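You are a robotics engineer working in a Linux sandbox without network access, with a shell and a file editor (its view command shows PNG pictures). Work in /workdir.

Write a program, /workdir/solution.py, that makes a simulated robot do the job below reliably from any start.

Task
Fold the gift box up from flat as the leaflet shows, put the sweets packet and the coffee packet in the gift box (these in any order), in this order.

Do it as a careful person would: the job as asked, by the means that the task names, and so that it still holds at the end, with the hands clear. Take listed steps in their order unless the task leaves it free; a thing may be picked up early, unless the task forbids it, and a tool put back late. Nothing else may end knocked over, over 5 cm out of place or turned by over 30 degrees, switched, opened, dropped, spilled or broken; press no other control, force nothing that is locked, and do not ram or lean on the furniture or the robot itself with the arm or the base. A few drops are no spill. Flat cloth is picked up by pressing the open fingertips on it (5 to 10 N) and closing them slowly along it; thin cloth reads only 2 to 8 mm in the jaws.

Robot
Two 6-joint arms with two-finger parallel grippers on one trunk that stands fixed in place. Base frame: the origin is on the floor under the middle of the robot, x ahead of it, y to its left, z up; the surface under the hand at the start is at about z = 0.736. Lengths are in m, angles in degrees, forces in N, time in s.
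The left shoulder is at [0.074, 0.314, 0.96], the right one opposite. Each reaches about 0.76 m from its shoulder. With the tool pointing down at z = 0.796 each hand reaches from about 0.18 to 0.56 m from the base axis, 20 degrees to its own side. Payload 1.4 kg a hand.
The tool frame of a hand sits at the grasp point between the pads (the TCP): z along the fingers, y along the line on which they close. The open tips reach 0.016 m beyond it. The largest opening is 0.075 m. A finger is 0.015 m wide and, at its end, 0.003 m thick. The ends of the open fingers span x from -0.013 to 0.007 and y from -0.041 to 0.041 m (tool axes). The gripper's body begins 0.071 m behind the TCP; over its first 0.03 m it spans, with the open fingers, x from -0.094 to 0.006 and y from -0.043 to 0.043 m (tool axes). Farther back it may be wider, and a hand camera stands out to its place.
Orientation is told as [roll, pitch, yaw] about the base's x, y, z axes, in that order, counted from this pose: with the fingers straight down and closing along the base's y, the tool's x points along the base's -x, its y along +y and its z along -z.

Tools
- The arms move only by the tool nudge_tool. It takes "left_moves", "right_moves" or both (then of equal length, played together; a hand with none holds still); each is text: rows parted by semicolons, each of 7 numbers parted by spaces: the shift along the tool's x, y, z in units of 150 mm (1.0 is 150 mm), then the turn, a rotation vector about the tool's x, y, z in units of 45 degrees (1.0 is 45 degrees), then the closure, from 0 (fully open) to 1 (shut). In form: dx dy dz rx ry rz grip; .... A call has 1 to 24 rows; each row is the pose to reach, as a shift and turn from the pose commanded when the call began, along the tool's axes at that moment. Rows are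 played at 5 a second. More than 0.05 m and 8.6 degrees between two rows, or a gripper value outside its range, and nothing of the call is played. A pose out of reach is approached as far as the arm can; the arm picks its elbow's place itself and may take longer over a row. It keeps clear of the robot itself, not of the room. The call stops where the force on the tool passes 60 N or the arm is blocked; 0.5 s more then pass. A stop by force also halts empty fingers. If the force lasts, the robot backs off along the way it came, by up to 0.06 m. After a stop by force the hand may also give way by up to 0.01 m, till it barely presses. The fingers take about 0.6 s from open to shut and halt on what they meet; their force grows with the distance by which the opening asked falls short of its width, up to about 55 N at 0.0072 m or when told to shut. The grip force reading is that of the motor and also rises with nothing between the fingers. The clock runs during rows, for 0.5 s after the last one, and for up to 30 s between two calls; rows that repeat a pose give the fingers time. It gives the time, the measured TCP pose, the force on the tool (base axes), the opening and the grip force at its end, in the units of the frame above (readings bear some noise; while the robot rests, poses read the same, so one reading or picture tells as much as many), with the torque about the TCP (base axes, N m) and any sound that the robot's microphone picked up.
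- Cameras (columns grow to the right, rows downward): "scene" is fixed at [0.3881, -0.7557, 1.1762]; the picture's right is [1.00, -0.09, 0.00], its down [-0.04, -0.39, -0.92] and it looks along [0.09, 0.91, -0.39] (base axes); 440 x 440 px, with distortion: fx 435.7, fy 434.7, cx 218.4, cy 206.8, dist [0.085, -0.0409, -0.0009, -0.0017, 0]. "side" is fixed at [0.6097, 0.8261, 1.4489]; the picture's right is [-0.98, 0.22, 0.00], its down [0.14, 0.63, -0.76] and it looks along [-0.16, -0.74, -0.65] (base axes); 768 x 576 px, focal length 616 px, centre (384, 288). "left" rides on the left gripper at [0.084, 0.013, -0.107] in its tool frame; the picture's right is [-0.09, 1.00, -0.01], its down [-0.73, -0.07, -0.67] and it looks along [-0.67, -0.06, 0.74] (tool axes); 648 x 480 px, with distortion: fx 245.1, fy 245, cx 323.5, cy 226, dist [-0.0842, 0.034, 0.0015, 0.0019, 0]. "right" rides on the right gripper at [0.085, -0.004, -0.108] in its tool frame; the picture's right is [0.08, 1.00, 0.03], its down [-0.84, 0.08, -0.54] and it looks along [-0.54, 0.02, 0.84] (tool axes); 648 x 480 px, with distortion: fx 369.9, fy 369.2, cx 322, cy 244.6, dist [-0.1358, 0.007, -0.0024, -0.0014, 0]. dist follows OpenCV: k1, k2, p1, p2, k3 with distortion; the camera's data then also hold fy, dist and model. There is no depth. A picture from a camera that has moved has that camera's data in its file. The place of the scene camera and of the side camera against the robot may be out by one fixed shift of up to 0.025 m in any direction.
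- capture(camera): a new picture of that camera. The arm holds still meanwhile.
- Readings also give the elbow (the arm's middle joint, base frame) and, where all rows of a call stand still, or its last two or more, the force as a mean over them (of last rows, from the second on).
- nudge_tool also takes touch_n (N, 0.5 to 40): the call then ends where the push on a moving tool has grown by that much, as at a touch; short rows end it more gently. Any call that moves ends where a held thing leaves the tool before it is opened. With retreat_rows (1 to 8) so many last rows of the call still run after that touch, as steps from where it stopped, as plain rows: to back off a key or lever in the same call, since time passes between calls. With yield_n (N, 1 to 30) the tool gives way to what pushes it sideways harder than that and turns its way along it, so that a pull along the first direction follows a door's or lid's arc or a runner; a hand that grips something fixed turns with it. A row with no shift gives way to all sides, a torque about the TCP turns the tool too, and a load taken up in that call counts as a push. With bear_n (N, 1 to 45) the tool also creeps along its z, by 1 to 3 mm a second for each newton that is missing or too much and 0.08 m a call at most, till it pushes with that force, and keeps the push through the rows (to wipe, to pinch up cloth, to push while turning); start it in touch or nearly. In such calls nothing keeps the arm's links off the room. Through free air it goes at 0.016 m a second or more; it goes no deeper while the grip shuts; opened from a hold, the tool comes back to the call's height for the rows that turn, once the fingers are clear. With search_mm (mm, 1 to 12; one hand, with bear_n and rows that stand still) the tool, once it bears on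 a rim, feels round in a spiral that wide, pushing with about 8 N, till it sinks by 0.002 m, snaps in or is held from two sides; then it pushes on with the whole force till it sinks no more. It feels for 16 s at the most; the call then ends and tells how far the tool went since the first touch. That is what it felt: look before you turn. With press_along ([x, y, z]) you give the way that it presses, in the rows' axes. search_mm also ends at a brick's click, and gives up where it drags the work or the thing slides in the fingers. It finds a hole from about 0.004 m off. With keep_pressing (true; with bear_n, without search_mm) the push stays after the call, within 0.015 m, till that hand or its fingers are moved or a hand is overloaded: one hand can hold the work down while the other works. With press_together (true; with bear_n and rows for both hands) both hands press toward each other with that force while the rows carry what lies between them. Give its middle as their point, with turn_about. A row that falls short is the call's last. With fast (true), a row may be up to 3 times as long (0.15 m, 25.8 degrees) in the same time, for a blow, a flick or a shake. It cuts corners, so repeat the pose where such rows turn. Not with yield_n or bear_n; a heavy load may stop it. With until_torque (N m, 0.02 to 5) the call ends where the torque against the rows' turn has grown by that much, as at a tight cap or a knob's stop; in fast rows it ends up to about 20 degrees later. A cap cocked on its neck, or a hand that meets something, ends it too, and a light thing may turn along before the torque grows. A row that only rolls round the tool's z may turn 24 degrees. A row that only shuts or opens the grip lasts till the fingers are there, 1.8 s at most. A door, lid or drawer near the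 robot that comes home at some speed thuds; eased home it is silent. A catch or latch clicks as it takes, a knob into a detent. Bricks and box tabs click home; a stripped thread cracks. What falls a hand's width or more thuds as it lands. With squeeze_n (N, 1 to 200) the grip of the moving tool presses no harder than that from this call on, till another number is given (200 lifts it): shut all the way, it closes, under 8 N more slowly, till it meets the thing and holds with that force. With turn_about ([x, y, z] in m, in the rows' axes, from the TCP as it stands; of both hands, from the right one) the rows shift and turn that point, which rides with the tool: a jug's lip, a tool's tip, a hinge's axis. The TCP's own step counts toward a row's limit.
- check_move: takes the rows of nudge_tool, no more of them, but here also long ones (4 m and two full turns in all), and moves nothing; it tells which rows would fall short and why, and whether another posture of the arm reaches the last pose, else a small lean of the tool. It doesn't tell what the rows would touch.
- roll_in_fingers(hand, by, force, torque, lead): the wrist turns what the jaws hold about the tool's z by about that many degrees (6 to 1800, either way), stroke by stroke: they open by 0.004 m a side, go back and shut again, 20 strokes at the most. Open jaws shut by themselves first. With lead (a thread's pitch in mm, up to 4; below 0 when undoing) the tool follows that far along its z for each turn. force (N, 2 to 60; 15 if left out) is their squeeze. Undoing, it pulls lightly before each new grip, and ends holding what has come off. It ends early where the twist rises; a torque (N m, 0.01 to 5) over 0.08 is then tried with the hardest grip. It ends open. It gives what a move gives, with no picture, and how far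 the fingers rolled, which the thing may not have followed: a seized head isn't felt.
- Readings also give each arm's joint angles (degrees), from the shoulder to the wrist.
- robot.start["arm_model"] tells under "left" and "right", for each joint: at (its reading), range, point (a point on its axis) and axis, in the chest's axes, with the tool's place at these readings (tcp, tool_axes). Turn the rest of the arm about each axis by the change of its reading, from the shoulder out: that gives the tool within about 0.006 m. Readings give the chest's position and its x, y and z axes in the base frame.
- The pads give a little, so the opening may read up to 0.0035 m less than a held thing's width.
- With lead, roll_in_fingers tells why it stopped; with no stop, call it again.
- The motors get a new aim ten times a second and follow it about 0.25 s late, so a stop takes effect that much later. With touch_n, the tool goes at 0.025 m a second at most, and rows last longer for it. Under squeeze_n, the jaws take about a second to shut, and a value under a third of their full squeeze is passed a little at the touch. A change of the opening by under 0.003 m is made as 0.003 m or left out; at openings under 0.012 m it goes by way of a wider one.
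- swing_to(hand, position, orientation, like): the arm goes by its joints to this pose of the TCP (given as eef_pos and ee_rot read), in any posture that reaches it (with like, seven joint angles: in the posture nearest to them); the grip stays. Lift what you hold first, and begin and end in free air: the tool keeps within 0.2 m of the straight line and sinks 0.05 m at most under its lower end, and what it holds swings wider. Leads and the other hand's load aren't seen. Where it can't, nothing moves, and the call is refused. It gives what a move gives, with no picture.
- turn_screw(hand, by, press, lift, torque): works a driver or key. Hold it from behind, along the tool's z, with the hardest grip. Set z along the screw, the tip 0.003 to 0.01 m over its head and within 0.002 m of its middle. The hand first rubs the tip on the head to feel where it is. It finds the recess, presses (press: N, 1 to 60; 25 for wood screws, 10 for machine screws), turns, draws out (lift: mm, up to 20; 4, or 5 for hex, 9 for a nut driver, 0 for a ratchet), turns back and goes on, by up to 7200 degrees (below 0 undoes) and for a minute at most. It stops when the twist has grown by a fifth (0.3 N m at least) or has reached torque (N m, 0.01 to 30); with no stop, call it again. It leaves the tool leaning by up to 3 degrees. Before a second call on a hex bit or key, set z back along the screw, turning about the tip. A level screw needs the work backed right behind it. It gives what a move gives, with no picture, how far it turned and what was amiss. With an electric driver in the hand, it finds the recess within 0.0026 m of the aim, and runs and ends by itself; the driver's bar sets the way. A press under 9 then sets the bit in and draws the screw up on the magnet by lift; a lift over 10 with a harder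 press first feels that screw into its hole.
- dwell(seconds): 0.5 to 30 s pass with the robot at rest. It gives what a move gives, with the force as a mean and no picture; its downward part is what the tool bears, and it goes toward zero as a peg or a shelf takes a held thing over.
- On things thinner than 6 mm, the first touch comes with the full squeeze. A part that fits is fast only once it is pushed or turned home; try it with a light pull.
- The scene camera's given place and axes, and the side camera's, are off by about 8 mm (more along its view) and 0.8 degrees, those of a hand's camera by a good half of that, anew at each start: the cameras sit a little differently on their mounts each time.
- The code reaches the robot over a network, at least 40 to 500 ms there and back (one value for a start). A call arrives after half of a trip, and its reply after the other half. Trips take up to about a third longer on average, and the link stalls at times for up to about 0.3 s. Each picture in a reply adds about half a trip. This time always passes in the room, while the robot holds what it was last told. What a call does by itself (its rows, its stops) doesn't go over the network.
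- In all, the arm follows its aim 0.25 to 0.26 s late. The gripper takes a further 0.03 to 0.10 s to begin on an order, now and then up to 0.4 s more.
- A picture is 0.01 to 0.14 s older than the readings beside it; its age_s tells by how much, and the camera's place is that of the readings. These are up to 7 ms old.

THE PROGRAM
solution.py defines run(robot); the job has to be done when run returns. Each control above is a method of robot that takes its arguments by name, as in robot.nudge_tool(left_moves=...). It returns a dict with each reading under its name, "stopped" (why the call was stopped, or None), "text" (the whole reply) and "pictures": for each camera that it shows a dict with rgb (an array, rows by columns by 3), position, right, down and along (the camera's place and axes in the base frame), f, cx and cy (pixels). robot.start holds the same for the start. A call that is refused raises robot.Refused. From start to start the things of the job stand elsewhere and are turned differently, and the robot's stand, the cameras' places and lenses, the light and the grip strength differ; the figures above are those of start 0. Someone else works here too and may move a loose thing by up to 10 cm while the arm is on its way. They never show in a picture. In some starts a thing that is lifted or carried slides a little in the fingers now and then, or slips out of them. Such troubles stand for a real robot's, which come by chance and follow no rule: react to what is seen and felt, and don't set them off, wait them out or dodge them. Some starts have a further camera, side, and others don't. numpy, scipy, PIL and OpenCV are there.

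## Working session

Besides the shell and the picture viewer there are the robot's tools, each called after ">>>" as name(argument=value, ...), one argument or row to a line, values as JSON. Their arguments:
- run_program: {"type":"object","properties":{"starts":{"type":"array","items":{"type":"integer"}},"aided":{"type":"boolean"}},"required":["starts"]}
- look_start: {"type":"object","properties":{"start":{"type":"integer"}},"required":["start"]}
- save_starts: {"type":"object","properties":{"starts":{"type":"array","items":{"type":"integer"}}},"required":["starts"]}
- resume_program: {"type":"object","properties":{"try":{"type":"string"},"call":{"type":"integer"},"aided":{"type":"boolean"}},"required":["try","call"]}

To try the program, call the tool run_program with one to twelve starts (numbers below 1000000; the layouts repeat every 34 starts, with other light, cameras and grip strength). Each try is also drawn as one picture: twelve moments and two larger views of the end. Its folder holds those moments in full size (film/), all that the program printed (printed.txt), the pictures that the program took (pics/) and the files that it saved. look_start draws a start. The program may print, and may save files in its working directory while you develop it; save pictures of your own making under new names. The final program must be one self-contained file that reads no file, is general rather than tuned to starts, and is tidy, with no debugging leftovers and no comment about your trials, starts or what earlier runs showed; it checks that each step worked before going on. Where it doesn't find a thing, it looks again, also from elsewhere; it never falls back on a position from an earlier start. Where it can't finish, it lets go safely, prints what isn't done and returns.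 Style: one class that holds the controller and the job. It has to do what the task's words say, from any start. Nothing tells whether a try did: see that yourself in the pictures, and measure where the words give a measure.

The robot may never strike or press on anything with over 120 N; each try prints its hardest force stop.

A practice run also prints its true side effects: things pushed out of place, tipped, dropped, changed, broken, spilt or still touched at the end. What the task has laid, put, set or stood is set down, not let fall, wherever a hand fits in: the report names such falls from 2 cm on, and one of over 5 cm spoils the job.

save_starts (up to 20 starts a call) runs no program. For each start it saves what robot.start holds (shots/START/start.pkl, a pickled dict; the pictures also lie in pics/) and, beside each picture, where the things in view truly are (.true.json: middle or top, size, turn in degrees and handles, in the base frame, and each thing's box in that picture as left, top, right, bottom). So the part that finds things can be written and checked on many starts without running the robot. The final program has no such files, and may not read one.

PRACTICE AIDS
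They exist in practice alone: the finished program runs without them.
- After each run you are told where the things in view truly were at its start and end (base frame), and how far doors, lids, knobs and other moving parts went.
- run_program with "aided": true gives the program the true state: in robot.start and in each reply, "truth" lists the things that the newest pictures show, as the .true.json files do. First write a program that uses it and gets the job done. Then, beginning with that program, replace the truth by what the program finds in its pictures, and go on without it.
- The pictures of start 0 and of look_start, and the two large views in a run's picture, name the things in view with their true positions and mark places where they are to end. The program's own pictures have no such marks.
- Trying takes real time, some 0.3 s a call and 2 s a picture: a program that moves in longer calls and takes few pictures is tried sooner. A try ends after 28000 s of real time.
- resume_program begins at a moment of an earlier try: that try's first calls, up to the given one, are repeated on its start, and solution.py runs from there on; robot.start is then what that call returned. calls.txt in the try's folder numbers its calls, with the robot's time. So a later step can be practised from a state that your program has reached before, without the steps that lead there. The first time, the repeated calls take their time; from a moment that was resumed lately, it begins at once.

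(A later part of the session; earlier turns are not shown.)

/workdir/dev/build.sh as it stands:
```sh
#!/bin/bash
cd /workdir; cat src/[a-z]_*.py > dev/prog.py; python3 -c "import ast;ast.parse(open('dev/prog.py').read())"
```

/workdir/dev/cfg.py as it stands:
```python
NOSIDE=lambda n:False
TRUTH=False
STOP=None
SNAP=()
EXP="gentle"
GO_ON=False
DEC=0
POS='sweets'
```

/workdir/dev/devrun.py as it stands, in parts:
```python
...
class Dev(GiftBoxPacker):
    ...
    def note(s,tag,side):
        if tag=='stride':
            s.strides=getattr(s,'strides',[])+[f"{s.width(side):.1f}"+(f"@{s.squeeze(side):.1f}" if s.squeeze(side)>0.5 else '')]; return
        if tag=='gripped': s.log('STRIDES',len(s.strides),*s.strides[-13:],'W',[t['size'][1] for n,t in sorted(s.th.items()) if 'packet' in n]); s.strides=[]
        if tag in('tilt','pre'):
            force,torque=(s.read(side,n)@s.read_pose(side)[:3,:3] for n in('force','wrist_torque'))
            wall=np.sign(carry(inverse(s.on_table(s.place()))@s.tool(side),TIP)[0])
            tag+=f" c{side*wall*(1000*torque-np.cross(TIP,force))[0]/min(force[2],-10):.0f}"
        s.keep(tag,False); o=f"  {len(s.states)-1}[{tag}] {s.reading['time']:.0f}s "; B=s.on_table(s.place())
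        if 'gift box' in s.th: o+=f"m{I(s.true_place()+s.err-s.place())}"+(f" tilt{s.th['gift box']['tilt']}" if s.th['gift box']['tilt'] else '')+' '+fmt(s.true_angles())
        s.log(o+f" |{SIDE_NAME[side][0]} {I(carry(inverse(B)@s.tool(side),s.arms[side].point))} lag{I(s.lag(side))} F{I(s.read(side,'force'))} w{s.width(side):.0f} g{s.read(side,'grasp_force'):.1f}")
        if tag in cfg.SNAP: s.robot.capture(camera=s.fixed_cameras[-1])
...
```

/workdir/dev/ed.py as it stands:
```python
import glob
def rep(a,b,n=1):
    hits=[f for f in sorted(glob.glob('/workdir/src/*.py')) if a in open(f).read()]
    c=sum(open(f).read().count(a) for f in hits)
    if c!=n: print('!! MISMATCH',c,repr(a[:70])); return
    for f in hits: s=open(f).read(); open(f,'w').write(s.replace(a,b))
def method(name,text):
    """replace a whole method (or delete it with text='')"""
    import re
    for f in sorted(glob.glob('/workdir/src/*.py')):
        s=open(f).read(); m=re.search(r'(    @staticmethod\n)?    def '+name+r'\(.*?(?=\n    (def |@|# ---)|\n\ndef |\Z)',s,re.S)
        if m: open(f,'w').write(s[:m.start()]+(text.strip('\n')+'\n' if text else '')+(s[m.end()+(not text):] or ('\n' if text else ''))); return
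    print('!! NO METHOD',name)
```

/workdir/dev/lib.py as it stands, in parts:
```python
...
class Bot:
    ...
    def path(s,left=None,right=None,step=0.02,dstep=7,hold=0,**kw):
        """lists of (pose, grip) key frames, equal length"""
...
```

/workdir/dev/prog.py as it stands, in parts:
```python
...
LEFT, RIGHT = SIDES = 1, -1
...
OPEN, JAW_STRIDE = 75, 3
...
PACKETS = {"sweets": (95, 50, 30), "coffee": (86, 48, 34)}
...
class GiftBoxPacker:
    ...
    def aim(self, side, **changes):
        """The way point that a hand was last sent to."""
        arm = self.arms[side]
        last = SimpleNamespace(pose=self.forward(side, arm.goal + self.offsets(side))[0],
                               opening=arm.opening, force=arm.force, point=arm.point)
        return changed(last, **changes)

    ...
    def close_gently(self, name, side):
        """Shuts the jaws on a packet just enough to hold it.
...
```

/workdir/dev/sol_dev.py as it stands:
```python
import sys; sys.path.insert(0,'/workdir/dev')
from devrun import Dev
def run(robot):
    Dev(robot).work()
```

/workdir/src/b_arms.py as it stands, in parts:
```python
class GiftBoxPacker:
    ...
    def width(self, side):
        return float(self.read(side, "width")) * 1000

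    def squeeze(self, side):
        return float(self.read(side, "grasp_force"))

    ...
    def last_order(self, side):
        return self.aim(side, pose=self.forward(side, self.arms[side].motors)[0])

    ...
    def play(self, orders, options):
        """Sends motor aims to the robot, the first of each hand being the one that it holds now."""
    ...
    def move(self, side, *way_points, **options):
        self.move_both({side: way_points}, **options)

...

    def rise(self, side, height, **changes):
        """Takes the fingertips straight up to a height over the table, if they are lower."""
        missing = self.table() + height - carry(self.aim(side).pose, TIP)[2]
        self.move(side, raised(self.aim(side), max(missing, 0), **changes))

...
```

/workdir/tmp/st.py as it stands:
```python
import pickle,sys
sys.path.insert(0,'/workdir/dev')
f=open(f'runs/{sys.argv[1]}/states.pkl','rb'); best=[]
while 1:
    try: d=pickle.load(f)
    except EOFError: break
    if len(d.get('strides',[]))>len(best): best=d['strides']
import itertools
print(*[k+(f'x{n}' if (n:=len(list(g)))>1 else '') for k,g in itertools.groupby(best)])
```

>>> resume_program(
  try="091_start97",
  call=394,
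)

```text
start 97: the program ran to its end; ended at 2159 s after 903 calls; force stops 0; side effects: gift sweets broken; gift coffee is still touched; picture: runs/115_start97/film.png
truly, at the start (base frame, m): gift box middle [0.439, -0.029, 0.739], turned -73.0 degrees; sweets packet middle [0.351, 0.266, 0.753], turned 11.0 degrees; gift box inside top [0.443, -0.028, 0.74], turned -73.0 degrees; coffee packet middle [0.348, -0.41, 0.755], turned -43.0 degrees; gift box right front ear middle [0.389, -0.186, 0.739], turned to 0.0 degrees (shut 90.0, open 0.0); gift box right outer wall middle [0.48, -0.16, 0.739], turned to 0.0 degrees (shut 90.0, open 0.0); gift box front wall middle [0.348, -0.058, 0.739], turned to 0.0 degrees (shut 90.0, open 0.0); gift box right wall top middle [0.49, -0.191, 0.739], turned to 0.0 degrees (shut 90.0, open 0.0); gift box right inner wall middle [0.499, -0.222, 0.739], turned to 0.0 degrees (shut 90.0, open 0.0); gift box left front ear middle [0.309, 0.071, 0.739], turned to 0.0 degrees (shut 90.0, open 0.0); gift box left wall top middle [0.388, 0.133, 0.739], turned to 0.0 degrees (shut 90.0, open 0.0); gift box left outer wall middle [0.398, 0.102, 0.739], turned to 0.0 degrees (shut 90.0, open 0.0); gift box left inner wall middle [0.379, 0.163, 0.739], turned to 0.0 degrees (shut 90.0, open 0.0); gift box right back ear middle [0.569, -0.129, 0.739], turned to 0.0 degrees (shut 90.0, open 0.0); gift box back wall middle [0.53, -0.001, 0.739], turned to 0.0 degrees (shut 90.0, open 0.0); gift box left back ear middle [0.489, 0.128, 0.739], turned to 0.0 degrees (shut 90.0, open 0.0)
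truly, at the end (base frame, m): gift box middle [0.405, 0.005, 0.739], turned -89.0 degrees; sweets packet middle [0.398, 0.051, 0.756], turned 1.0 degrees; gift box inside top [0.409, 0.005, 0.74], turned -89.0 degrees; coffee packet middle [0.35, -0.408, 0.755], turned -44.0 degrees; gift box left wall top middle [0.404, 0.111, 0.797], turned to 94.7 degrees (shut 90.0, open 0.0); gift box left outer wall middle [0.404, 0.114, 0.768], turned to 89.5 degrees (shut 90.0, open 0.0); gift box right wall top middle [0.406, -0.1, 0.797], turned to 85.1 degrees (shut 90.0, open 0.0); gift box right inner wall middle [0.406, -0.096, 0.769], turned to 94.2 degrees (shut 90.0, open 0.0); leaflet middle [0.679, -0.265, 0.87], turned -109.0 degrees; gift box front wall middle [0.338, 0.005, 0.768], turned to 89.4 degrees (shut 90.0, open 0.0); gift box back wall middle [0.472, 0.006, 0.768], turned to 89.4 degrees (shut 90.0, open 0.0)
truly, parts that move: gift box right front ear turns from 90 (shut) to 0 (open) degrees: 0 at the start, 0 to 0 on the way, 0 at the end; gift box right outer wall turns from 90 (shut) to 0 (open) degrees: 0 at the start, 0 to 0 on the way, 0 at the end; gift box front wall turns from 90 (shut) to 0 (open) degrees: 0 at the start, 0 to 89.4 on the way, 89.4 at the end; gift box right wall top turns from 90 (shut) to 0 (open) degrees: 0 at the start, 0 to 85.1 on the way, 85.1 at the end; gift box right inner wall turns from 90 (shut) to 0 (open) degrees: 0 at the start, 0 to 94.2 on the way, 94.2 at the end; gift box left front ear turns from 90 (shut) to 0 (open) degrees: 0 at the start, 0 to 0 on the way, 0 at the end; gift box left wall top turns from 90 (shut) to 0 (open) degrees: 0 at the start, 0 to 94.7 on the way, 94.7 at the end; gift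 box left outer wall turns from 90 (shut) to 0 (open) degrees: 0 at the start, 0 to 89.5 on the way, 89.5 at the end
45 50.0p49.3 50.4p47.3 49.3p48.7@3.4 | 46.4@0.4
59 52.5p51.9@2.9 52.5p49.3 51.2p47.9 | 51.9@0.0
52 49.8p46.8 48.7p46.0@1.0 48.1p45.6@2.9 | 45.6@2.8
13 49.6p46.4 48.5p45.8@1.7 47.9p45.4@2.9 | 45.4@3.8
59 | 52.5@0.0
59 56.9p54.0 55.0@2.4 | 54.6@0.0
22 56.7p53.6 55.4p52.5 54.4p52.5@3.5 | 51.2@0.1
59 57.3p56.3 57.3p56.3 57.3p54.4 | 58.4@0.0
59 59.2p58.2 59.2p56.3 58.2p55.2 | 59.8@0.1
59 60.9p58.4@2.4 60.5p59.4 60.5p57.5 | 59.0@0.0
59 53.8p50.8 53.3p50.4 52.3p49.1 | 50.6@0.0
59 49.8p49.8 49.8p46.6 48.9p46.2@0.6 | 47.0@0.0
25 48.9p46.0@0.8 48.1p45.6@2.9 47.5p45.1@4.3 | 45.1@4.2
11 49.3p46.4@0.5 48.3p45.6@2.0 47.7p45.4@4.4 | 45.4@3.5
11 49.1p46.2@0.7 48.3p45.6@2.2 47.7p45.4@3.5 | 45.4@4.1
15 48.7p48.3 48.3p45.8@1.9 47.7p45.4@4.0 | 45.4@2.9
59 50.4p49.3 | 49.3@0.2
35 48.5p46.0@1.1 47.9p45.4@2.7 47.5p44.7@2.6 | 44.7@2.7
13 48.7p45.8 47.7p44.9@2.3 46.8p44.5@4.2 | 44.5@3.8
15 48.7p45.8@0.7 47.7p44.7@2.3 46.8p44.5@3.3 | 44.5@4.1
16 48.3p45.6 47.5p44.9@1.3 46.8p44.5@3.2 | 44.5@4.0
11 48.5p45.6@0.9 47.7p44.9@2.6 46.8p44.3@2.8 | 44.3@3.1
```

>>> resume_program(
  try="107_start22",
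  call=97,
)

```text
start 22: the program ran to its end; ended at 1321 s after 779 calls; force stops 0; side effects: gift coffee is still touched; picture: runs/116_start22/film.png
truly, at the start (base frame, m): gift box middle [0.367, -0.139, 0.747], turned -86.0 degrees; sweets packet middle [0.348, 0.305, 0.76], turned -14.0 degrees; gift box inside top [0.371, -0.139, 0.748], turned -86.0 degrees; coffee packet middle [0.245, -0.373, 0.762], turned -18.0 degrees; gift box right front ear middle [0.282, -0.28, 0.747], turned to 0.0 degrees (shut 90.0, open 0.0); gift box left front ear middle [0.263, -0.011, 0.747], turned to 0.0 degrees (shut 90.0, open 0.0); gift box right outer wall middle [0.376, -0.276, 0.747], turned to 0.0 degrees (shut 90.0, open 0.0); gift box left wall top middle [0.355, 0.031, 0.747], turned to 0.0 degrees (shut 90.0, open 0.0); gift box left inner wall middle [0.353, 0.062, 0.747], turned to 0.0 degrees (shut 90.0, open 0.0); gift box right wall top middle [0.378, -0.308, 0.747], turned to 0.0 degrees (shut 90.0, open 0.0); gift box left outer wall middle [0.357, -0.002, 0.747], turned to 0.0 degrees (shut 90.0, open 0.0); gift box front wall middle [0.271, -0.145, 0.747], turned to 0.0 degrees (shut 90.0, open 0.0); gift box right inner wall middle [0.38, -0.34, 0.747], turned to 0.0 degrees (shut 90.0, open 0.0); gift box right back ear middle [0.47, -0.267, 0.747], turned to 0.0 degrees (shut 90.0, open 0.0); gift box left back ear middle [0.452, 0.002, 0.747], turned to 0.0 degrees (shut 90.0, open 0.0); gift box back wall middle [0.462, -0.132, 0.747], turned to 0.0 degrees (shut 90.0, open 0.0)
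truly, at the end (base frame, m): gift box middle [0.367, -0.139, 0.747], turned -86.0 degrees; sweets packet middle [0.346, 0.308, 0.76], turned -15.0 degrees; gift box inside top [0.371, -0.139, 0.748], turned -86.0 degrees; coffee packet middle [0.193, -0.457, 0.762], turned -19.0 degrees; gift box right front ear middle [0.282, -0.28, 0.747], turned to 0.0 degrees (shut 90.0, open 0.0); gift box right inner wall middle [0.38, -0.34, 0.747], turned to 0.0 degrees (shut 90.0, open 0.0); gift box right wall top middle [0.378, -0.308, 0.747], turned to 0.0 degrees (shut 90.0, open 0.0); gift box right outer wall middle [0.376, -0.276, 0.747], turned to 0.0 degrees (shut 90.0, open 0.0); gift box front wall middle [0.271, -0.145, 0.747], turned to 0.0 degrees (shut 90.0, open 0.0); gift box right back ear middle [0.47, -0.267, 0.747], turned to 0.0 degrees (shut 90.0, open 0.0); gift box left inner wall middle [0.353, 0.062, 0.747], turned to 0.0 degrees (shut 90.0, open 0.0); gift box left wall top middle [0.355, 0.031, 0.747], turned to 0.0 degrees (shut 90.0, open 0.0); gift box left outer wall middle [0.357, -0.002, 0.747], turned to 0.0 degrees (shut 90.0, open 0.0); gift box left back ear middle [0.452, 0.002, 0.747], turned to 0.0 degrees (shut 90.0, open 0.0); gift box back wall middle [0.462, -0.132, 0.747], turned to 0.0 degrees (shut 90.0, open 0.0); gift box left front ear middle [0.263, -0.011, 0.747], turned to 0.0 degrees (shut 90.0, open 0.0)
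truly, parts that move: gift box right front ear turns from 90 (shut) to 0 (open) degrees: 0 at the start, 0 to 0 on the way, 0 at the end; gift box left front ear turns from 90 (shut) to 0 (open) degrees: 0 at the start, 0 to 0 on the way, 0 at the end; gift box right outer wall turns from 90 (shut) to 0 (open) degrees: 0 at the start, 0 to 0 on the way, 0 at the end; gift box left wall top turns from 90 (shut) to 0 (open) degrees: 0 at the start, 0 to 0 on the way, 0 at the end; gift box left inner wall turns from 90 (shut) to 0 (open) degrees: 0 at the start, 0 to 0 on the way, 0 at the end; gift box right wall top turns from 90 (shut) to 0 (open) degrees: 0 at the start, 0 to 0 on the way, 0 at the end; gift box left outer wall turns from 90 (shut) to 0 (open) degrees: 0 at the start, 0 to 0 on the way, 0 at the end; gift box front wall turns from 90 (shut) to 0 (open) degrees: 0 at the start, 0 to 0 on the way, 0 at the end
17 51.8p51.8 51.8p49.0 50.9p48.6@3.5 | 48.6@3.2
13 51.8p49.9@2.1 51.8p49.0 50.9p48.3@7.7 | 48.3@8.2
7 53.1p50.2 52.2p49.3 51.2p48.3@6.4 | 48.3@6.2
7 52.2p49.3 51.2p48.6@1.9 50.6p48.6@4.3 | 48.6@4.5
59 | 55.4@0.1
59 | 62.4@0.1
59 58.2p57.0 58.2p54.7 57.0p53.8 | 55.7@0.0
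59 | 61.8@0.1
13 66.9p63.7 66.2p63.0 65.0p64.6@3.3 | 62.1@0.1
59 60.5p57.3 59.5p56.3 58.2p57.3 | 57.3@0.1
59 59.2p56.3 58.2p57.3 58.2p55.0 | 59.5@0.1
59 57.0p56.0 57.0p54.1 56.3p53.4 | 58.6@0.1
59 57.3p54.4 56.0p55.0 56.0p53.1 | 53.8@0.0
59 52.8p49.9 51.8p48.6@1.4 48.6@0.8 | 49.9@0.0
20 52.5p49.6 51.5p48.6@1.1 50.6p48.3@8.3 | 48.3@7.8
11 52.2p49.3 51.2p48.6@2.5 50.6p48.3@5.2 | 48.3@4.7
14 52.8p49.6 51.8p48.6 50.9p48.6@3.5 | 48.6@3.7
12 52.5p49.6 51.5p48.6@1.8 50.6p48.6@4.3 | 48.6@4.1
9 52.8p49.9 51.8p49.0 50.9p48.6@3.7 | 48.6@3.8
14 52.5p49.6 51.5p48.6@0.9 50.6p48.6@4.2 | 48.6@4.4
14 52.5p49.6 51.5p48.6@0.9 50.6p48.6@4.2 | 48.6@4.0
9 52.5p49.6 51.2p48.6@2.3 50.6p48.3@4.6 | 48.3@5.0
```

```bash
cd /workdir
cat > tmp/e.py <<'E'
import sys; sys.path.insert(0,'/workdir/dev')
from ed import *
method('close_gently','''    def close_gently(self, name, side):
        """Shuts the jaws on a packet just enough to hold it.

        Even a small order moves them by a whole stride, which can crush a light carton. So they
        feel their way: they open again after each such stride, and end a millimetre narrower each time.
        """
        narrowest, touches = 1.12 * PACKETS[name][1], 0
        for _ in range(120):
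            gap = self.width(side) - narrowest
            change = round(2 * JAW_STRIDE - 1 - gap) if gap < 1.5 else -1.1 if gap < 3.5 else -JAW_STRIDE
            self.move(side, self.aim(side, opening=self.width(side) + change), hold=2, squeeze_n=1)
            if self.squeeze(side) > 2:
                self.move(side, self.aim(side), hold=2)
                touches += self.squeeze(side) > 2
            self.note("stride", side)
            if self.squeeze(side) > 3 or touches > 1:
                return
            narrowest = min(narrowest, self.width(side))
            if narrowest < 0.8 * PACKETS[name][1]:
                break
        raise RuntimeError(f"the {name} packet is not in the jaws")
''')
E
python3 tmp/e.py; sed -i 's/s.strides\[-13:\]/s.strides[-7:]/' dev/devrun.py; dev/build.sh; cp dev/sol_dev.py solution.py
```

```text
(no output)
```

>>> run_program(
  starts=[97,99,90,63],
  aided=true,
)

```text
start 97: the program ran to its end; ended at 1270 s after 843 calls; force stops 0; side effects: none; picture: runs/117_start97/film.png
truly, at the start (base frame, m): gift box middle [0.439, -0.029, 0.739], turned -73.0 degrees; sweets packet middle [0.351, 0.266, 0.753], turned 11.0 degrees; gift box inside top [0.443, -0.028, 0.74], turned -73.0 degrees; coffee packet middle [0.348, -0.41, 0.755], turned -43.0 degrees; gift box right front ear middle [0.389, -0.186, 0.739], turned to 0.0 degrees (shut 90.0, open 0.0); gift box right outer wall middle [0.48, -0.16, 0.739], turned to 0.0 degrees (shut 90.0, open 0.0); gift box front wall middle [0.348, -0.058, 0.739], turned to 0.0 degrees (shut 90.0, open 0.0); gift box right wall top middle [0.49, -0.191, 0.739], turned to 0.0 degrees (shut 90.0, open 0.0); gift box right inner wall middle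 [0.499, -0.222, 0.739], turned to 0.0 degrees (shut 90.0, open 0.0); gift box left front ear middle [0.309, 0.071, 0.739], turned to 0.0 degrees (shut 90.0, open 0.0); gift box left wall top middle [0.388, 0.133, 0.739], turned to 0.0 degrees (shut 90.0, open 0.0); gift box left outer wall middle [0.398, 0.102, 0.739], turned to 0.0 degrees (shut 90.0, open 0.0); gift box left inner wall middle [0.379, 0.163, 0.739], turned to 0.0 degrees (shut 90.0, open 0.0); gift box right back ear middle [0.569, -0.129, 0.739], turned to 0.0 degrees (shut 90.0, open 0.0); gift box back wall middle [0.53, -0.001, 0.739], turned to 0.0 degrees (shut 90.0, open 0.0); gift box left back ear middle [0.489, 0.128, 0.739], turned to 0.0 degrees (shut 90.0, open 0.0)
truly, at the end (base frame, m): gift box middle [0.439, -0.029, 0.739], turned -73.0 degrees; sweets packet middle [0.351, 0.265, 0.753], turned 11.0 degrees; gift box inside top [0.443, -0.028, 0.74], turned -73.0 degrees; coffee packet middle [0.349, -0.409, 0.755], turned -43.0 degrees; gift box left inner wall middle [0.379, 0.163, 0.739], turned to 0.0 degrees (shut 90.0, open 0.0); gift box right inner wall middle [0.499, -0.222, 0.739], turned to 0.0 degrees (shut 90.0, open 0.0); gift box right wall top middle [0.49, -0.191, 0.739], turned to 0.0 degrees (shut 90.0, open 0.0); gift box left wall top middle [0.388, 0.133, 0.739], turned to 0.0 degrees (shut 90.0, open 0.0); gift box right front ear middle [0.389, -0.186, 0.739], turned to 0.0 degrees (shut 90.0, open 0.0); gift box left back ear middle [0.489, 0.128, 0.739], turned to 0.0 degrees (shut 90.0, open 0.0); gift box right outer wall middle [0.48, -0.16, 0.739], turned to 0.0 degrees (shut 90.0, open 0.0); gift box left outer wall middle [0.398, 0.102, 0.739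], turned to 0.0 degrees (shut 90.0, open 0.0); gift box right back ear middle [0.569, -0.129, 0.739], turned to 0.0 degrees (shut 90.0, open 0.0); gift box left front ear middle [0.309, 0.071, 0.739], turned to 0.0 degrees (shut 90.0, open 0.0); leaflet middle [0.679, -0.265, 0.87], turned -109.0 degrees; gift box front wall middle [0.348, -0.058, 0.739], turned to 0.0 degrees (shut 90.0, open 0.0)
truly, parts that move: gift box right front ear turns from 90 (shut) to 0 (open) degrees: 0 at the start, 0 to 0 on the way, 0 at the end; gift box right outer wall turns from 90 (shut) to 0 (open) degrees: 0 at the start, 0 to 0 on the way, 0 at the end; gift box front wall turns from 90 (shut) to 0 (open) degrees: 0 at the start, 0 to 0 on the way, 0 at the end; gift box right wall top turns from 90 (shut) to 0 (open) degrees: 0 at the start, 0 to 0 on the way, 0 at the end; gift box right inner wall turns from 90 (shut) to 0 (open) degrees: 0 at the start, 0 to 0 on the way, 0 at the end; gift box left front ear turns from 90 (shut) to 0 (open) degrees: 0 at the start, 0 to 0 on the way, 0 at the end; gift box left wall top turns from 90 (shut) to 0 (open) degrees: 0 at the start, 0 to 0 on the way, 0 at the end; gift box left outer wall turns from 90 (shut) to 0 (open) degrees: 0 at the start, 0 to 0 on the way, 0 at the end

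start 99: the program ran to its end; ended at 1156 s after 858 calls; force stops 0; side effects: none; picture: runs/117_start99/film.png
truly, at the start (base frame, m): gift box middle [0.435, -0.21, 0.751], turned -27.0 degrees; sweets packet middle [0.596, 0.13, 0.765], turned 97.0 degrees; gift box inside top [0.437, -0.206, 0.753], turned -27.0 degrees; coffee packet middle [0.409, -0.509, 0.768], turned -1.0 degrees; gift box left front ear middle [0.272, -0.233, 0.751], turned to 0.0 degrees (shut 90.0, open 0.0); gift box front wall middle [0.392, -0.295, 0.751], turned to 0.0 degrees (shut 90.0, open 0.0); gift box right front ear middle [0.513, -0.354, 0.751], turned to 0.0 degrees (shut 90.0, open 0.0); gift box left outer wall middle [0.312, -0.148, 0.751], turned to 0.0 degrees (shut 90.0, open 0.0)
truly, at the end (base frame, m): gift box middle [0.435, -0.21, 0.751], turned -27.0 degrees; sweets packet middle [0.462, 0.171, 0.765], turned 98.0 degrees; gift box inside top [0.437, -0.206, 0.753], turned -27.0 degrees; coffee packet middle [0.408, -0.508, 0.768], turned -1.0 degrees; gift box front wall middle [0.392, -0.295, 0.751], turned to 0.0 degrees (shut 90.0, open 0.0); gift box right front ear middle [0.513, -0.354, 0.751], turned to 0.0 degrees (shut 90.0, open 0.0); gift box right outer wall middle [0.558, -0.271, 0.751], turned to 0.0 degrees (shut 90.0, open 0.0); gift box right wall top middle [0.587, -0.286, 0.751], turned to 0.0 degrees (shut 90.0, open 0.0); gift box left back ear middle [0.357, -0.065, 0.751], turned to 0.0 degrees (shut 90.0, open 0.0); gift box right inner wall middle [0.615, -0.3, 0.751], turned to 0.0 degrees (shut 90.0, open 0.0); gift box left front ear middle [0.272, -0.233, 0.751], turned to 0.0 degrees (shut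 90.0, open 0.0); gift box back wall middle [0.478, -0.124, 0.751], turned to 0.0 degrees (shut 90.0, open 0.0); gift box right back ear middle [0.598, -0.186, 0.751], turned to 0.0 degrees (shut 90.0, open 0.0); gift box left outer wall middle [0.312, -0.148, 0.751], turned to 0.0 degrees (shut 90.0, open 0.0); gift box left wall top middle [0.283, -0.133, 0.751], turned to 0.0 degrees (shut 90.0, open 0.0); gift box left inner wall middle [0.255, -0.119, 0.751], turned to 0.0 degrees (shut 90.0, open 0.0)
truly, parts that move: gift box left front ear turns from 90 (shut) to 0 (open) degrees: 0 at the start, 0 to 0 on the way, 0 at the end; gift box front wall turns from 90 (shut) to 0 (open) degrees: 0 at the start, 0 to 0 on the way, 0 at the end; gift box right front ear turns from 90 (shut) to 0 (open) degrees: 0 at the start, 0 to 0 on the way, 0 at the end; gift box left outer wall turns from 90 (shut) to 0 (open) degrees: 0 at the start, 0 to 0 on the way, 0 at the end; gift box left back ear turns from 90 (shut) to 0 (open) degrees: 0 at the start, 0 to 0 on the way, 0 at the end; gift box left wall top turns from 90 (shut) to 0 (open) degrees: 0 at the start, 0 to 0 on the way, 0 at the end; gift box back wall turns from 90 (shut) to 0 (open) degrees: 0 at the start, 0 to 0 on the way, 0 at the end; gift box right outer wall turns from 90 (shut) to 0 (open) degrees: 0 at the start, 0 to 0 on the way, 0 at the end

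start 90: the program ran to its end; ended at 1118 s after 843 calls; force stops 0; side effects: none; picture: runs/117_start90/film.png
truly, at the start (base frame, m): gift box middle [0.367, -0.139, 0.747], turned -86.0 degrees; sweets packet middle [0.348, 0.305, 0.76], turned -14.0 degrees; gift box inside top [0.371, -0.139, 0.748], turned -86.0 degrees; coffee packet middle [0.245, -0.373, 0.762], turned -18.0 degrees; gift box left front ear middle [0.263, -0.011, 0.747], turned to 0.0 degrees (shut 90.0, open 0.0); gift box left inner wall middle [0.353, 0.062, 0.747], turned to 0.0 degrees (shut 90.0, open 0.0); gift box left wall top middle [0.355, 0.031, 0.747], turned to 0.0 degrees (shut 90.0, open 0.0); gift box left outer wall middle [0.357, -0.002, 0.747], turned to 0.0 degrees (shut 90.0, open 0.0); gift box right front ear middle [0.282, -0.28, 0.747], turned to 0.0 degrees (shut 90.0, open 0.0); gift box left back ear middle [0.452, 0.002, 0.747], turned to 0.0 degrees (shut 90.0, open 0.0); gift box front wall middle [0.271, -0.145, 0.747], turned to 0.0 degrees (shut 90.0, open 0.0); gift box right outer wall middle [0.376, -0.276, 0.747], turned to 0.0 degrees (shut 90.0, open 0.0); gift box right wall top middle [0.378, -0.308, 0.747], turned to 0.0 degrees (shut 90.0, open 0.0); gift box right inner wall middle [0.38, -0.34, 0.747], turned to 0.0 degrees (shut 90.0, open 0.0); gift box right back ear middle [0.47, -0.267, 0.747], turned to 0.0 degrees (shut 90.0, open 0.0); gift box back wall middle [0.462, -0.132, 0.747], turned to 0.0 degrees (shut 90.0, open 0.0)
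truly, at the end (base frame, m): gift box middle [0.367, -0.139, 0.747], turned -86.0 degrees; sweets packet middle [0.348, 0.305, 0.76], turned -14.0 degrees; gift box inside top [0.371, -0.139, 0.748], turned -86.0 degrees; coffee packet middle [0.244, -0.375, 0.762], turned -19.0 degrees; gift box right wall top middle [0.378, -0.308, 0.747], turned to 0.0 degrees (shut 90.0, open 0.0); gift box right inner wall middle [0.38, -0.34, 0.747], turned to 0.0 degrees (shut 90.0, open 0.0); gift box left inner wall middle [0.353, 0.062, 0.747], turned to 0.0 degrees (shut 90.0, open 0.0); gift box right outer wall middle [0.376, -0.276, 0.747], turned to 0.0 degrees (shut 90.0, open 0.0); gift box left wall top middle [0.355, 0.031, 0.747], turned to 0.0 degrees (shut 90.0, open 0.0); gift box left outer wall middle [0.357, -0.002, 0.747], turned to 0.0 degrees (shut 90.0, open 0.0); gift box right front ear middle [0.282, -0.28, 0.747], turned to 0.0 degrees (shut 90.0, open 0.0); gift box right back ear middle [0.47, -0.267, 0.747], turned to 0.0 degrees (shut 90.0, open 0.0); gift box left back ear middle [0.452, 0.002, 0.747], turned to 0.0 degrees (shut 90.0, open 0.0); gift box left front ear middle [0.263, -0.011, 0.747], turned to 0.0 degrees (shut 90.0, open 0.0); gift box front wall middle [0.271, -0.145, 0.747], turned to 0.0 degrees (shut 90.0, open 0.0); gift box back wall middle [0.462, -0.132, 0.747], turned to 0.0 degrees (shut 90.0, open 0.0)
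truly, parts that move: gift box left front ear turns from 90 (shut) to 0 (open) degrees: 0 at the start, 0 to 0 on the way, 0 at the end; gift box left inner wall turns from 90 (shut) to 0 (open) degrees: 0 at the start, 0 to 0 on the way, 0 at the end; gift box left wall top turns from 90 (shut) to 0 (open) degrees: 0 at the start, 0 to 0 on the way, 0 at the end; gift box left outer wall turns from 90 (shut) to 0 (open) degrees: 0 at the start, 0 to 0 on the way, 0 at the end; gift box right front ear turns from 90 (shut) to 0 (open) degrees: 0 at the start, 0 to 0 on the way, 0 at the end; gift box left back ear turns from 90 (shut) to 0 (open) degrees: 0 at the start, 0 to 0 on the way, 0 at the end; gift box front wall turns from 90 (shut) to 0 (open) degrees: 0 at the start, 0 to 0 on the way, 0 at the end; gift box right outer wall turns from 90 (shut) to 0 (open) degrees: 0 at the start, 0 to 0 on the way, 0 at the end

start 63: the program ran to its end; ended at 1020 s after 843 calls; force stops 0; side effects: none; picture: runs/117_start63/film.png
truly, at the start (base frame, m): gift box middle [0.439, -0.029, 0.739], turned -73.0 degrees; sweets packet middle [0.351, 0.266, 0.753], turned 11.0 degrees; gift box inside top [0.443, -0.028, 0.74], turned -73.0 degrees; coffee packet middle [0.348, -0.41, 0.755], turned -43.0 degrees; gift box left front ear middle [0.309, 0.071, 0.739], turned to 0.0 degrees (shut 90.0, open 0.0); gift box right front ear middle [0.389, -0.186, 0.739], turned to 0.0 degrees (shut 90.0, open 0.0); gift box left outer wall middle [0.398, 0.102, 0.739], turned to 0.0 degrees (shut 90.0, open 0.0); gift box left wall top middle [0.388, 0.133, 0.739], turned to 0.0 degrees (shut 90.0, open 0.0); gift box left inner wall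 middle [0.379, 0.163, 0.739], turned to 0.0 degrees (shut 90.0, open 0.0); gift box front wall middle [0.348, -0.058, 0.739], turned to 0.0 degrees (shut 90.0, open 0.0); gift box right outer wall middle [0.48, -0.16, 0.739], turned to 0.0 degrees (shut 90.0, open 0.0); gift box right wall top middle [0.49, -0.191, 0.739], turned to 0.0 degrees (shut 90.0, open 0.0); gift box right inner wall middle [0.499, -0.222, 0.739], turned to 0.0 degrees (shut 90.0, open 0.0); gift box left back ear middle [0.489, 0.128, 0.739], turned to 0.0 degrees (shut 90.0, open 0.0); gift box back wall middle [0.53, -0.001, 0.739], turned to 0.0 degrees (shut 90.0, open 0.0); gift box right back ear middle [0.569, -0.129, 0.739], turned to 0.0 degrees (shut 90.0, open 0.0)
truly, at the end (base frame, m): gift box middle [0.439, -0.029, 0.739], turned -73.0 degrees; sweets packet middle [0.35, 0.265, 0.753], turned 11.0 degrees; gift box inside top [0.443, -0.028, 0.74], turned -73.0 degrees; coffee packet middle [0.349, -0.409, 0.755], turned -43.0 degrees; gift box left inner wall middle [0.379, 0.163, 0.739], turned to 0.0 degrees (shut 90.0, open 0.0); gift box right inner wall middle [0.499, -0.222, 0.739], turned to 0.0 degrees (shut 90.0, open 0.0); gift box left wall top middle [0.388, 0.133, 0.739], turned to 0.0 degrees (shut 90.0, open 0.0); gift box right wall top middle [0.49, -0.191, 0.739], turned to 0.0 degrees (shut 90.0, open 0.0); gift box right front ear middle [0.389, -0.186, 0.739], turned to 0.0 degrees (shut 90.0, open 0.0); gift box left back ear middle [0.489, 0.128, 0.739], turned to 0.0 degrees (shut 90.0, open 0.0); gift box left outer wall middle [0.398, 0.102, 0.739], turned to 0.0 degrees (shut 90.0, open 0.0); gift box right outer wall middle [0.48, -0.16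, 0.739], turned to 0.0 degrees (shut 90.0, open 0.0); gift box left front ear middle [0.309, 0.071, 0.739], turned to 0.0 degrees (shut 90.0, open 0.0); gift box right back ear middle [0.569, -0.129, 0.739], turned to 0.0 degrees (shut 90.0, open 0.0); leaflet middle [0.679, -0.265, 0.87], turned -109.0 degrees; gift box front wall middle [0.348, -0.058, 0.739], turned to 0.0 degrees (shut 90.0, open 0.0)
truly, parts that move: gift box left front ear turns from 90 (shut) to 0 (open) degrees: 0 at the start, 0 to 0 on the way, 0 at the end; gift box right front ear turns from 90 (shut) to 0 (open) degrees: 0 at the start, 0 to 0 on the way, 0 at the end; gift box left outer wall turns from 90 (shut) to 0 (open) degrees: 0 at the start, 0 to 0 on the way, 0 at the end; gift box left wall top turns from 90 (shut) to 0 (open) degrees: 0 at the start, 0 to 0 on the way, 0 at the end; gift box left inner wall turns from 90 (shut) to 0 (open) degrees: 0 at the start, 0 to 0 on the way, 0 at the end; gift box front wall turns from 90 (shut) to 0 (open) degrees: 0 at the start, 0 to 0 on the way, 0 at the end; gift box right outer wall turns from 90 (shut) to 0 (open) degrees: 0 at the start, 0 to 0 on the way, 0 at the end; gift box right wall top turns from 90 (shut) to 0 (open) degrees: 0 at the start, 0 to 0 on the way, 0 at the end
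```

```bash
cd /workdir; for r in runs/117_*; do echo $r; grep -E "LIFT|STRIDES|!!" $r/log.txt | cut -c1-170; done
```

```text
runs/117_start63
LIFT sweets the sweets packet is not in the jaws
LIFT sweets the sweets packet is not in the jaws
LIFT sweets the sweets packet is not in the jaws
LIFT coffee the coffee packet is not in the jaws
LIFT coffee the coffee packet is not in the jaws
LIFT coffee the coffee packet is not in the jaws
runs/117_start90
LIFT sweets the sweets packet is not in the jaws
LIFT sweets the sweets packet is not in the jaws
LIFT sweets the sweets packet is not in the jaws
LIFT coffee the coffee packet is not in the jaws
LIFT coffee the coffee packet is not in the jaws
LIFT coffee the coffee packet is not in the jaws
runs/117_start97
LIFT sweets the sweets packet is not in the jaws
LIFT sweets the sweets packet is not in the jaws
LIFT sweets the sweets packet is not in the jaws
LIFT coffee the coffee packet is not in the jaws
LIFT coffee the coffee packet is not in the jaws
LIFT coffee the coffee packet is not in the jaws
runs/117_start99
LIFT sweets the sweets packet is not in the jaws
LIFT sweets the sweets packet is not in the jaws
LIFT sweets the sweets packet is not in the jaws
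LIFT coffee the coffee packet is not in the jaws
LIFT coffee the coffee packet is not in the jaws
LIFT coffee the coffee packet is not in the jaws
```

```bash
cd /workdir; python3 tmp/st.py 117_start63 | cut -c1-300; python3 tmp/st.py 117_start97 | cut -c1-300;  python3 tmp/st.py 117_start90 | cut -c1-300; grep -n "lowered" runs/117_start97/log.txt | head -3; cat dev/res.py
```

```text
72.2 68.1 64.0 59.9 55.9 61.1 57.0 61.1 57.0 61.1 57.0 61.1 57.0 61.1 57.0 61.1 57.0 61.1 57.0 61.1 57.0 61.1 57.0 61.1 57.0 61.1 57.0 61.1 57.0 61.1 57.0 61.1 57.0 61.1 57.0 61.1 57.0 61.1 57.0 61.1 57.0 61.1 57.0 61.1 57.0 61.1 57.0 61.1 57.0 61.1 57.0 61.1 57.0 61.1 57.0 61.1 57.0 61.1 57.0 61.1 
72.0 68.0 64.0 60.1 56.1 60.9 56.9 60.9 56.9 60.9 56.9 60.9 56.9 60.9 56.9 60.9 56.9 60.9 56.9 60.9 56.9 60.9 56.9 60.9 56.9 60.9 56.9 60.9 56.9 60.9 56.9 60.9 56.9 60.9 56.9 60.9 56.9 60.9 56.9 60.9 56.9 60.9 56.9 60.9 56.9 60.9 56.9 60.9 56.9 60.9 56.9 60.9 56.9 60.9 56.9 60.9 56.9 60.9 56.9 60.9 
72.0 68.0 64.0 61.0 57.0 61.0 57.0 61.0 57.0 61.0 57.0 61.0 57.0 61.0 57.0 61.0 58.0 57.0 61.0 57.0 61.0 57.0 61.0 57.0 61.0 58.0 57.0 61.0 57.0 61.0 57.0 61.0 57.0 61.0 57.0 61.0 57.0 61.0 57.0 61.0 57.0 61.0 57.0 61.0 57.0 61.0 57.0 61.0 57.0 61.0 57.0 61.0 57.0 61.0 57.0 61.0 57.0 61.0 57.0 61.0 
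11:  0[lowered] 45s m[0,0,0] W[0,0] |l [9,306,19] lag[-3,0,0] F[1,-1,3] w75 g0.0
17:  1[lowered] 250s m[0,0,0] W[0,0] |l [8,305,20] lag[-4,1,-1] F[0,-2,2] w75 g0.0
23:  2[lowered] 455s m[0,0,0] W[0,0] |l [9,307,20] lag[-4,0,-1] F[0,-1,2] w75 g0.1
"""res.py RUN K: prepare resuming from snapshot K"""
import sys,pickle; sys.path.insert(0,'/workdir/dev')
run,k=sys.argv[1],int(sys.argv[2]); f=open(f'/workdir/runs/{run}/states.pkl','rb'); S=pickle.load(f)
if isinstance(S,list): S=S[k][1]
else:
    for _ in range(k): S=pickle.load(f)
pickle.dump(S,open('/workdir/tmp/state.pkl','wb')); t=S['reading']['time']
L=[l.split() for l in open(f'/workdir/runs/{run}/calls.txt') if l[0].isdigit()]
print('time',t,[l for l in L if abs(float(l[1])-t)<0.35 and 'capture' not in l])
```

```bash
cd /workdir; sed -n 36,44p runs/117_start97/calls.txt | cut -c1-330; sed -n 420,424p runs/115_start97/calls.txt | cut -c1-300; python3 dev/res.py 117_start97 0; ls runs/117_start97
```

```text
36 47.5 s nudge_tool
37 49.0 s nudge_tool
38 50.4 s nudge_tool
39 51.9 s nudge_tool
40 53.4 s nudge_tool
41 54.8 s nudge_tool
42 56.3 s nudge_tool
43 57.8 s nudge_tool
44 59.2 s nudge_tool
420 756.6 s nudge_tool
421 758.1 s nudge_tool
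422 759.5 s nudge_tool
423 761.0 s nudge_tool
424 762.4 s nudge_tool
time 44.8 [['34', '44.8', 's', 'nudge_tool']]
calls.txt
film
film.png
log.txt
look001.pkl
look002.pkl
look003.pkl
look004.pkl
look005.pkl
look006.pkl
look007.pkl
look008.pkl
look009.pkl
look010.pkl
look011.pkl
look012.pkl
look013.pkl
look014.pkl
look015.pkl
look016.pkl
look017.pkl
look018.pkl
look019.pkl
look020.pkl
look021.pkl
look022.pkl
look023.pkl
look024.pkl
look025.pkl
look026.pkl
look027.pkl
look028.pkl
look029.pkl
look030.pkl
look031.pkl
look032.pkl
look033.pkl
look034.pkl
look035.pkl
look036.pkl
look037.pkl
look038.pkl
look039.pkl
look040.pkl
look041.pkl
look042.pkl
look043.pkl
look044.pkl
look045.pkl
pics
printed.txt
solution.py
states.pkl
```

```bash
cd /workdir; cat >> dev/exp.py <<'E'

def asks(s):
    side=LEFT; real=s.robot._r; seen=[]
    class P:
        Refused=real.Refused
        def nudge_tool(_,**k): seen.append(k); return real.nudge_tool(**k)
    s.robot._r=P()
    def raw(a,n,fmt="0 0 0 0 0 0 %.5f"):
        s.reading=s.robot.nudge_tool(left_moves=';'.join([fmt%(1-a/75)]*n),squeeze_n=1); s.arms[side].opening=a
    ways={'move':lambda a:s.move(side,s.aim(side,opening=a),hold=2,squeeze_n=1),'raw3':lambda a:raw(a,3),'raw1':lambda a:raw(a,1)}
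    for n,f in ways.items():
        for seq in (-3,-1.1),(-2.6,-1.1),(-2.2,-1.6),(-3,-1.6):
            o=[]
            for rep in range(4):
                f(s.width(side)+round(70-s.width(side))); d=[]
                for c in seq: w=s.width(side); f(w+c); d.append(f'{w-s.width(side):.1f}')
                o.append('/'.join(d))
            s.log('ASK',n,seq,*o)
        s.log('ASK',seen[-1])
E
sed -i 's/EXP="gentle"/EXP="asks"/' dev/cfg.py
```

```text
(no output)
```

>>> resume_program(
  try="117_start97",
  call=34,
  aided=true,
)

```text
start 97: the program ran to its end; ended at 264 s after 144 calls; force stops 0; side effects: none; picture: runs/118_start97/film.png
truly, at the start (base frame, m): gift box middle [0.439, -0.029, 0.739], turned -73.0 degrees; sweets packet middle [0.351, 0.266, 0.753], turned 11.0 degrees; gift box inside top [0.443, -0.028, 0.74], turned -73.0 degrees; coffee packet middle [0.348, -0.41, 0.755], turned -43.0 degrees; gift box right front ear middle [0.389, -0.186, 0.739], turned to 0.0 degrees (shut 90.0, open 0.0); gift box right outer wall middle [0.48, -0.16, 0.739], turned to 0.0 degrees (shut 90.0, open 0.0); gift box front wall middle [0.348, -0.058, 0.739], turned to 0.0 degrees (shut 90.0, open 0.0); gift box right wall top middle [0.49, -0.191, 0.739], turned to 0.0 degrees (shut 90.0, open 0.0); gift box right inner wall middle [0.499, -0.222, 0.739], turned to 0.0 degrees (shut 90.0, open 0.0); gift box left front ear middle [0.309, 0.071, 0.739], turned to 0.0 degrees (shut 90.0, open 0.0); gift box left wall top middle [0.388, 0.133, 0.739], turned to 0.0 degrees (shut 90.0, open 0.0); gift box left outer wall middle [0.398, 0.102, 0.739], turned to 0.0 degrees (shut 90.0, open 0.0); gift box left inner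 wall middle [0.379, 0.163, 0.739], turned to 0.0 degrees (shut 90.0, open 0.0); gift box right back ear middle [0.569, -0.129, 0.739], turned to 0.0 degrees (shut 90.0, open 0.0); gift box back wall middle [0.53, -0.001, 0.739], turned to 0.0 degrees (shut 90.0, open 0.0); gift box left back ear middle [0.489, 0.128, 0.739], turned to 0.0 degrees (shut 90.0, open 0.0)
truly, at the end (base frame, m): gift box middle [0.439, -0.029, 0.739], turned -73.0 degrees; sweets packet middle [0.351, 0.266, 0.753], turned 11.0 degrees; gift box inside top [0.443, -0.028, 0.74], turned -73.0 degrees; coffee packet middle [0.348, -0.41, 0.755], turned -43.0 degrees; gift box left inner wall middle [0.379, 0.163, 0.739], turned to 0.0 degrees (shut 90.0, open 0.0); gift box left wall top middle [0.388, 0.133, 0.739], turned to 0.0 degrees (shut 90.0, open 0.0); gift box left outer wall middle [0.398, 0.102, 0.739], turned to 0.0 degrees (shut 90.0, open 0.0); gift box left front ear middle [0.309, 0.071, 0.739], turned to 0.0 degrees (shut 90.0, open 0.0); gift box left back ear middle [0.489, 0.128, 0.739], turned to 0.0 degrees (shut 90.0, open 0.0); gift box right front ear middle [0.389, -0.186, 0.739], turned to 0.0 degrees (shut 90.0, open 0.0); gift box right inner wall middle [0.499, -0.222, 0.739], turned to 0.0 degrees (shut 90.0, open 0.0); gift box right wall top middle [0.49, -0.191, 0.739], turned to 0.0 degrees (shut 90.0, open 0.0); gift box right outer wall middle [0.48, -0.16, 0.739], turned to 0.0 degrees (shut 90.0, open 0.0); leaflet middle [0.679, -0.265, 0.87], turned -109.0 degrees; gift box front wall middle [0.348, -0.058, 0.739], turned to 0.0 degrees (shut 90.0, open 0.0); gift box back wall middle [0.53, -0.001, 0.739], turned to 0.0 degrees (shut 90.0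, open 0.0)
truly, parts that move: gift box right front ear turns from 90 (shut) to 0 (open) degrees: 0 at the start, 0 to 0 on the way, 0 at the end; gift box right outer wall turns from 90 (shut) to 0 (open) degrees: 0 at the start, 0 to 0 on the way, 0 at the end; gift box front wall turns from 90 (shut) to 0 (open) degrees: 0 at the start, 0 to 0 on the way, 0 at the end; gift box right wall top turns from 90 (shut) to 0 (open) degrees: 0 at the start, 0 to 0 on the way, 0 at the end; gift box right inner wall turns from 90 (shut) to 0 (open) degrees: 0 at the start, 0 to 0 on the way, 0 at the end; gift box left front ear turns from 90 (shut) to 0 (open) degrees: 0 at the start, 0 to 0 on the way, 0 at the end; gift box left wall top turns from 90 (shut) to 0 (open) degrees: 0 at the start, 0 to 0 on the way, 0 at the end; gift box left outer wall turns from 90 (shut) to 0 (open) degrees: 0 at the start, 0 to 0 on the way, 0 at the end
```

```bash
cd /workdir; cat runs/118_*/log.txt | cut -c1-330
```

```text
resumed 44.8 44.8
cams ['scene', 'side']
ASK move (-3, -1.1) 3.2/0.8 4.0/0.8 4.0/0.8 2.9/1.1
ASK move (-2.6, -1.1) 4.0/0.8 4.0/0.8 4.0/0.8 4.0/0.8
ASK move (-2.2, -1.6) 4.0/4.0 4.0/4.0 4.0/2.9 4.0/4.0
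ASK move (-3, -1.6) 4.0/1.0 4.0/1.1 4.0/1.0 4.0/1.1
ASK {'left_moves': '-0.12791 0.03519 -0.01157 -0.04556 -0.05914 -0.06835 0.13333; -0.12791 0.03519 -0.01157 -0.04556 -0.05914 -0.06835 0.13333; -0.12791 0.03519 -0.01157 -0.04556 -0.05914 -0.06835 0.13333', 'squeeze_n': 1}
ASK raw3 (-3, -1.1) 2.9/3.2 3.9/3.0 2.9/2.9 3.0/2.9
ASK raw3 (-2.6, -1.1) 2.9/3.2 4.0/2.9 2.9/3.2 2.9/1.9
ASK raw3 (-2.2, -1.6) 2.9/3.2 2.9/3.2 2.9/3.2 4.0/1.0
ASK raw3 (-3, -1.6) 2.9/1.1 2.9/1.1 2.9/1.1 2.9/3.2
ASK {'left_moves': '0 0 0 0 0 0 0.12533;0 0 0 0 0 0 0.12533;0 0 0 0 0 0 0.12533', 'squeeze_n': 1}
ASK raw1 (-3, -1.1) 2.9/3.2 2.9/3.2 4.0/3.1 4.0/2.9
ASK raw1 (-2.6, -1.1) 2.9/3.0 2.9/1.1 2.9/0.0 2.9/3.0
ASK raw1 (-2.2, -1.6) 4.0/2.9 2.9/3.0 4.0/2.9 2.9/1.9
ASK raw1 (-3, -1.6) 2.9/1.1 2.9/1.1 2.9/3.0 4.0/4.0
ASK {'left_moves': '0 0 0 0 0 0 0.14267', 'squeeze_n': 1}
```

```bash
cd /workdir
cat > tmp/e.py <<'E'
import sys; sys.path.insert(0,'/workdir/dev')
from ed import *
rep('''            self.move(side, self.aim(side, opening=self.width(side) + change), hold=2, squeeze_n=1)
            if self.squeeze(side) > 2:
                self.move(side, self.aim(side), hold=2)
                touches += self.squeeze(side) > 2
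''','''            opening = self.width(side) + change
            touches += all(self.creep_jaws(side, opening) > 2 for _ in range(2))
''')
rep('''        for _ in range(120):
            gap''','''        for _ in range(150):
            gap''')
rep('''    def rise(self, side''','''    def creep_jaws(self, side, opening):
        """Moves the jaws slowly while the arm stands quite still, and tells how hard they then squeeze."""
        self.arms[side].opening = opening
        self.play({side: [self.last_order(side)] * 4}, {"squeeze_n": 1})
        return self.squeeze(side)

    def rise(self, side''')
E
python3 tmp/e.py; sed -i 's/EXP="asks"/EXP="gentle"/' dev/cfg.py; dev/build.sh; cp dev/sol_dev.py solution.py; grep -n -A22 "def close_gently" src/d_setup.py
```

```text
213:    def close_gently(self, name, side):
214-        """Shuts the jaws on a packet just enough to hold it.
215-
216-        Even a small order moves them by a whole stride, which can crush a light carton. So they
217-        feel their way: they open again after each such stride, and end a millimetre narrower each time.
218-        """
219-        narrowest, touches = 1.12 * PACKETS[name][1], 0
220-        for _ in range(150):
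221-            gap = self.width(side) - narrowest
222-            change = round(2 * JAW_STRIDE - 1 - gap) if gap < 1.5 else -1.1 if gap < 3.5 else -JAW_STRIDE
223-            opening = self.width(side) + change
224-            touches += all(self.creep_jaws(side, opening) > 2 for _ in range(2))
225-            self.note("stride", side)
226-            if self.squeeze(side) > 3 or touches > 1:
227-                return
228-            narrowest = min(narrowest, self.width(side))
229-            if narrowest < 0.8 * PACKETS[name][1]:
230-                break
231-        raise RuntimeError(f"the {name} packet is not in the jaws")
232-
233-    def pick_up(self, name):
234-        """Takes hold of a packet, and tells with which hand."""
235-        for _ in range(6):
```

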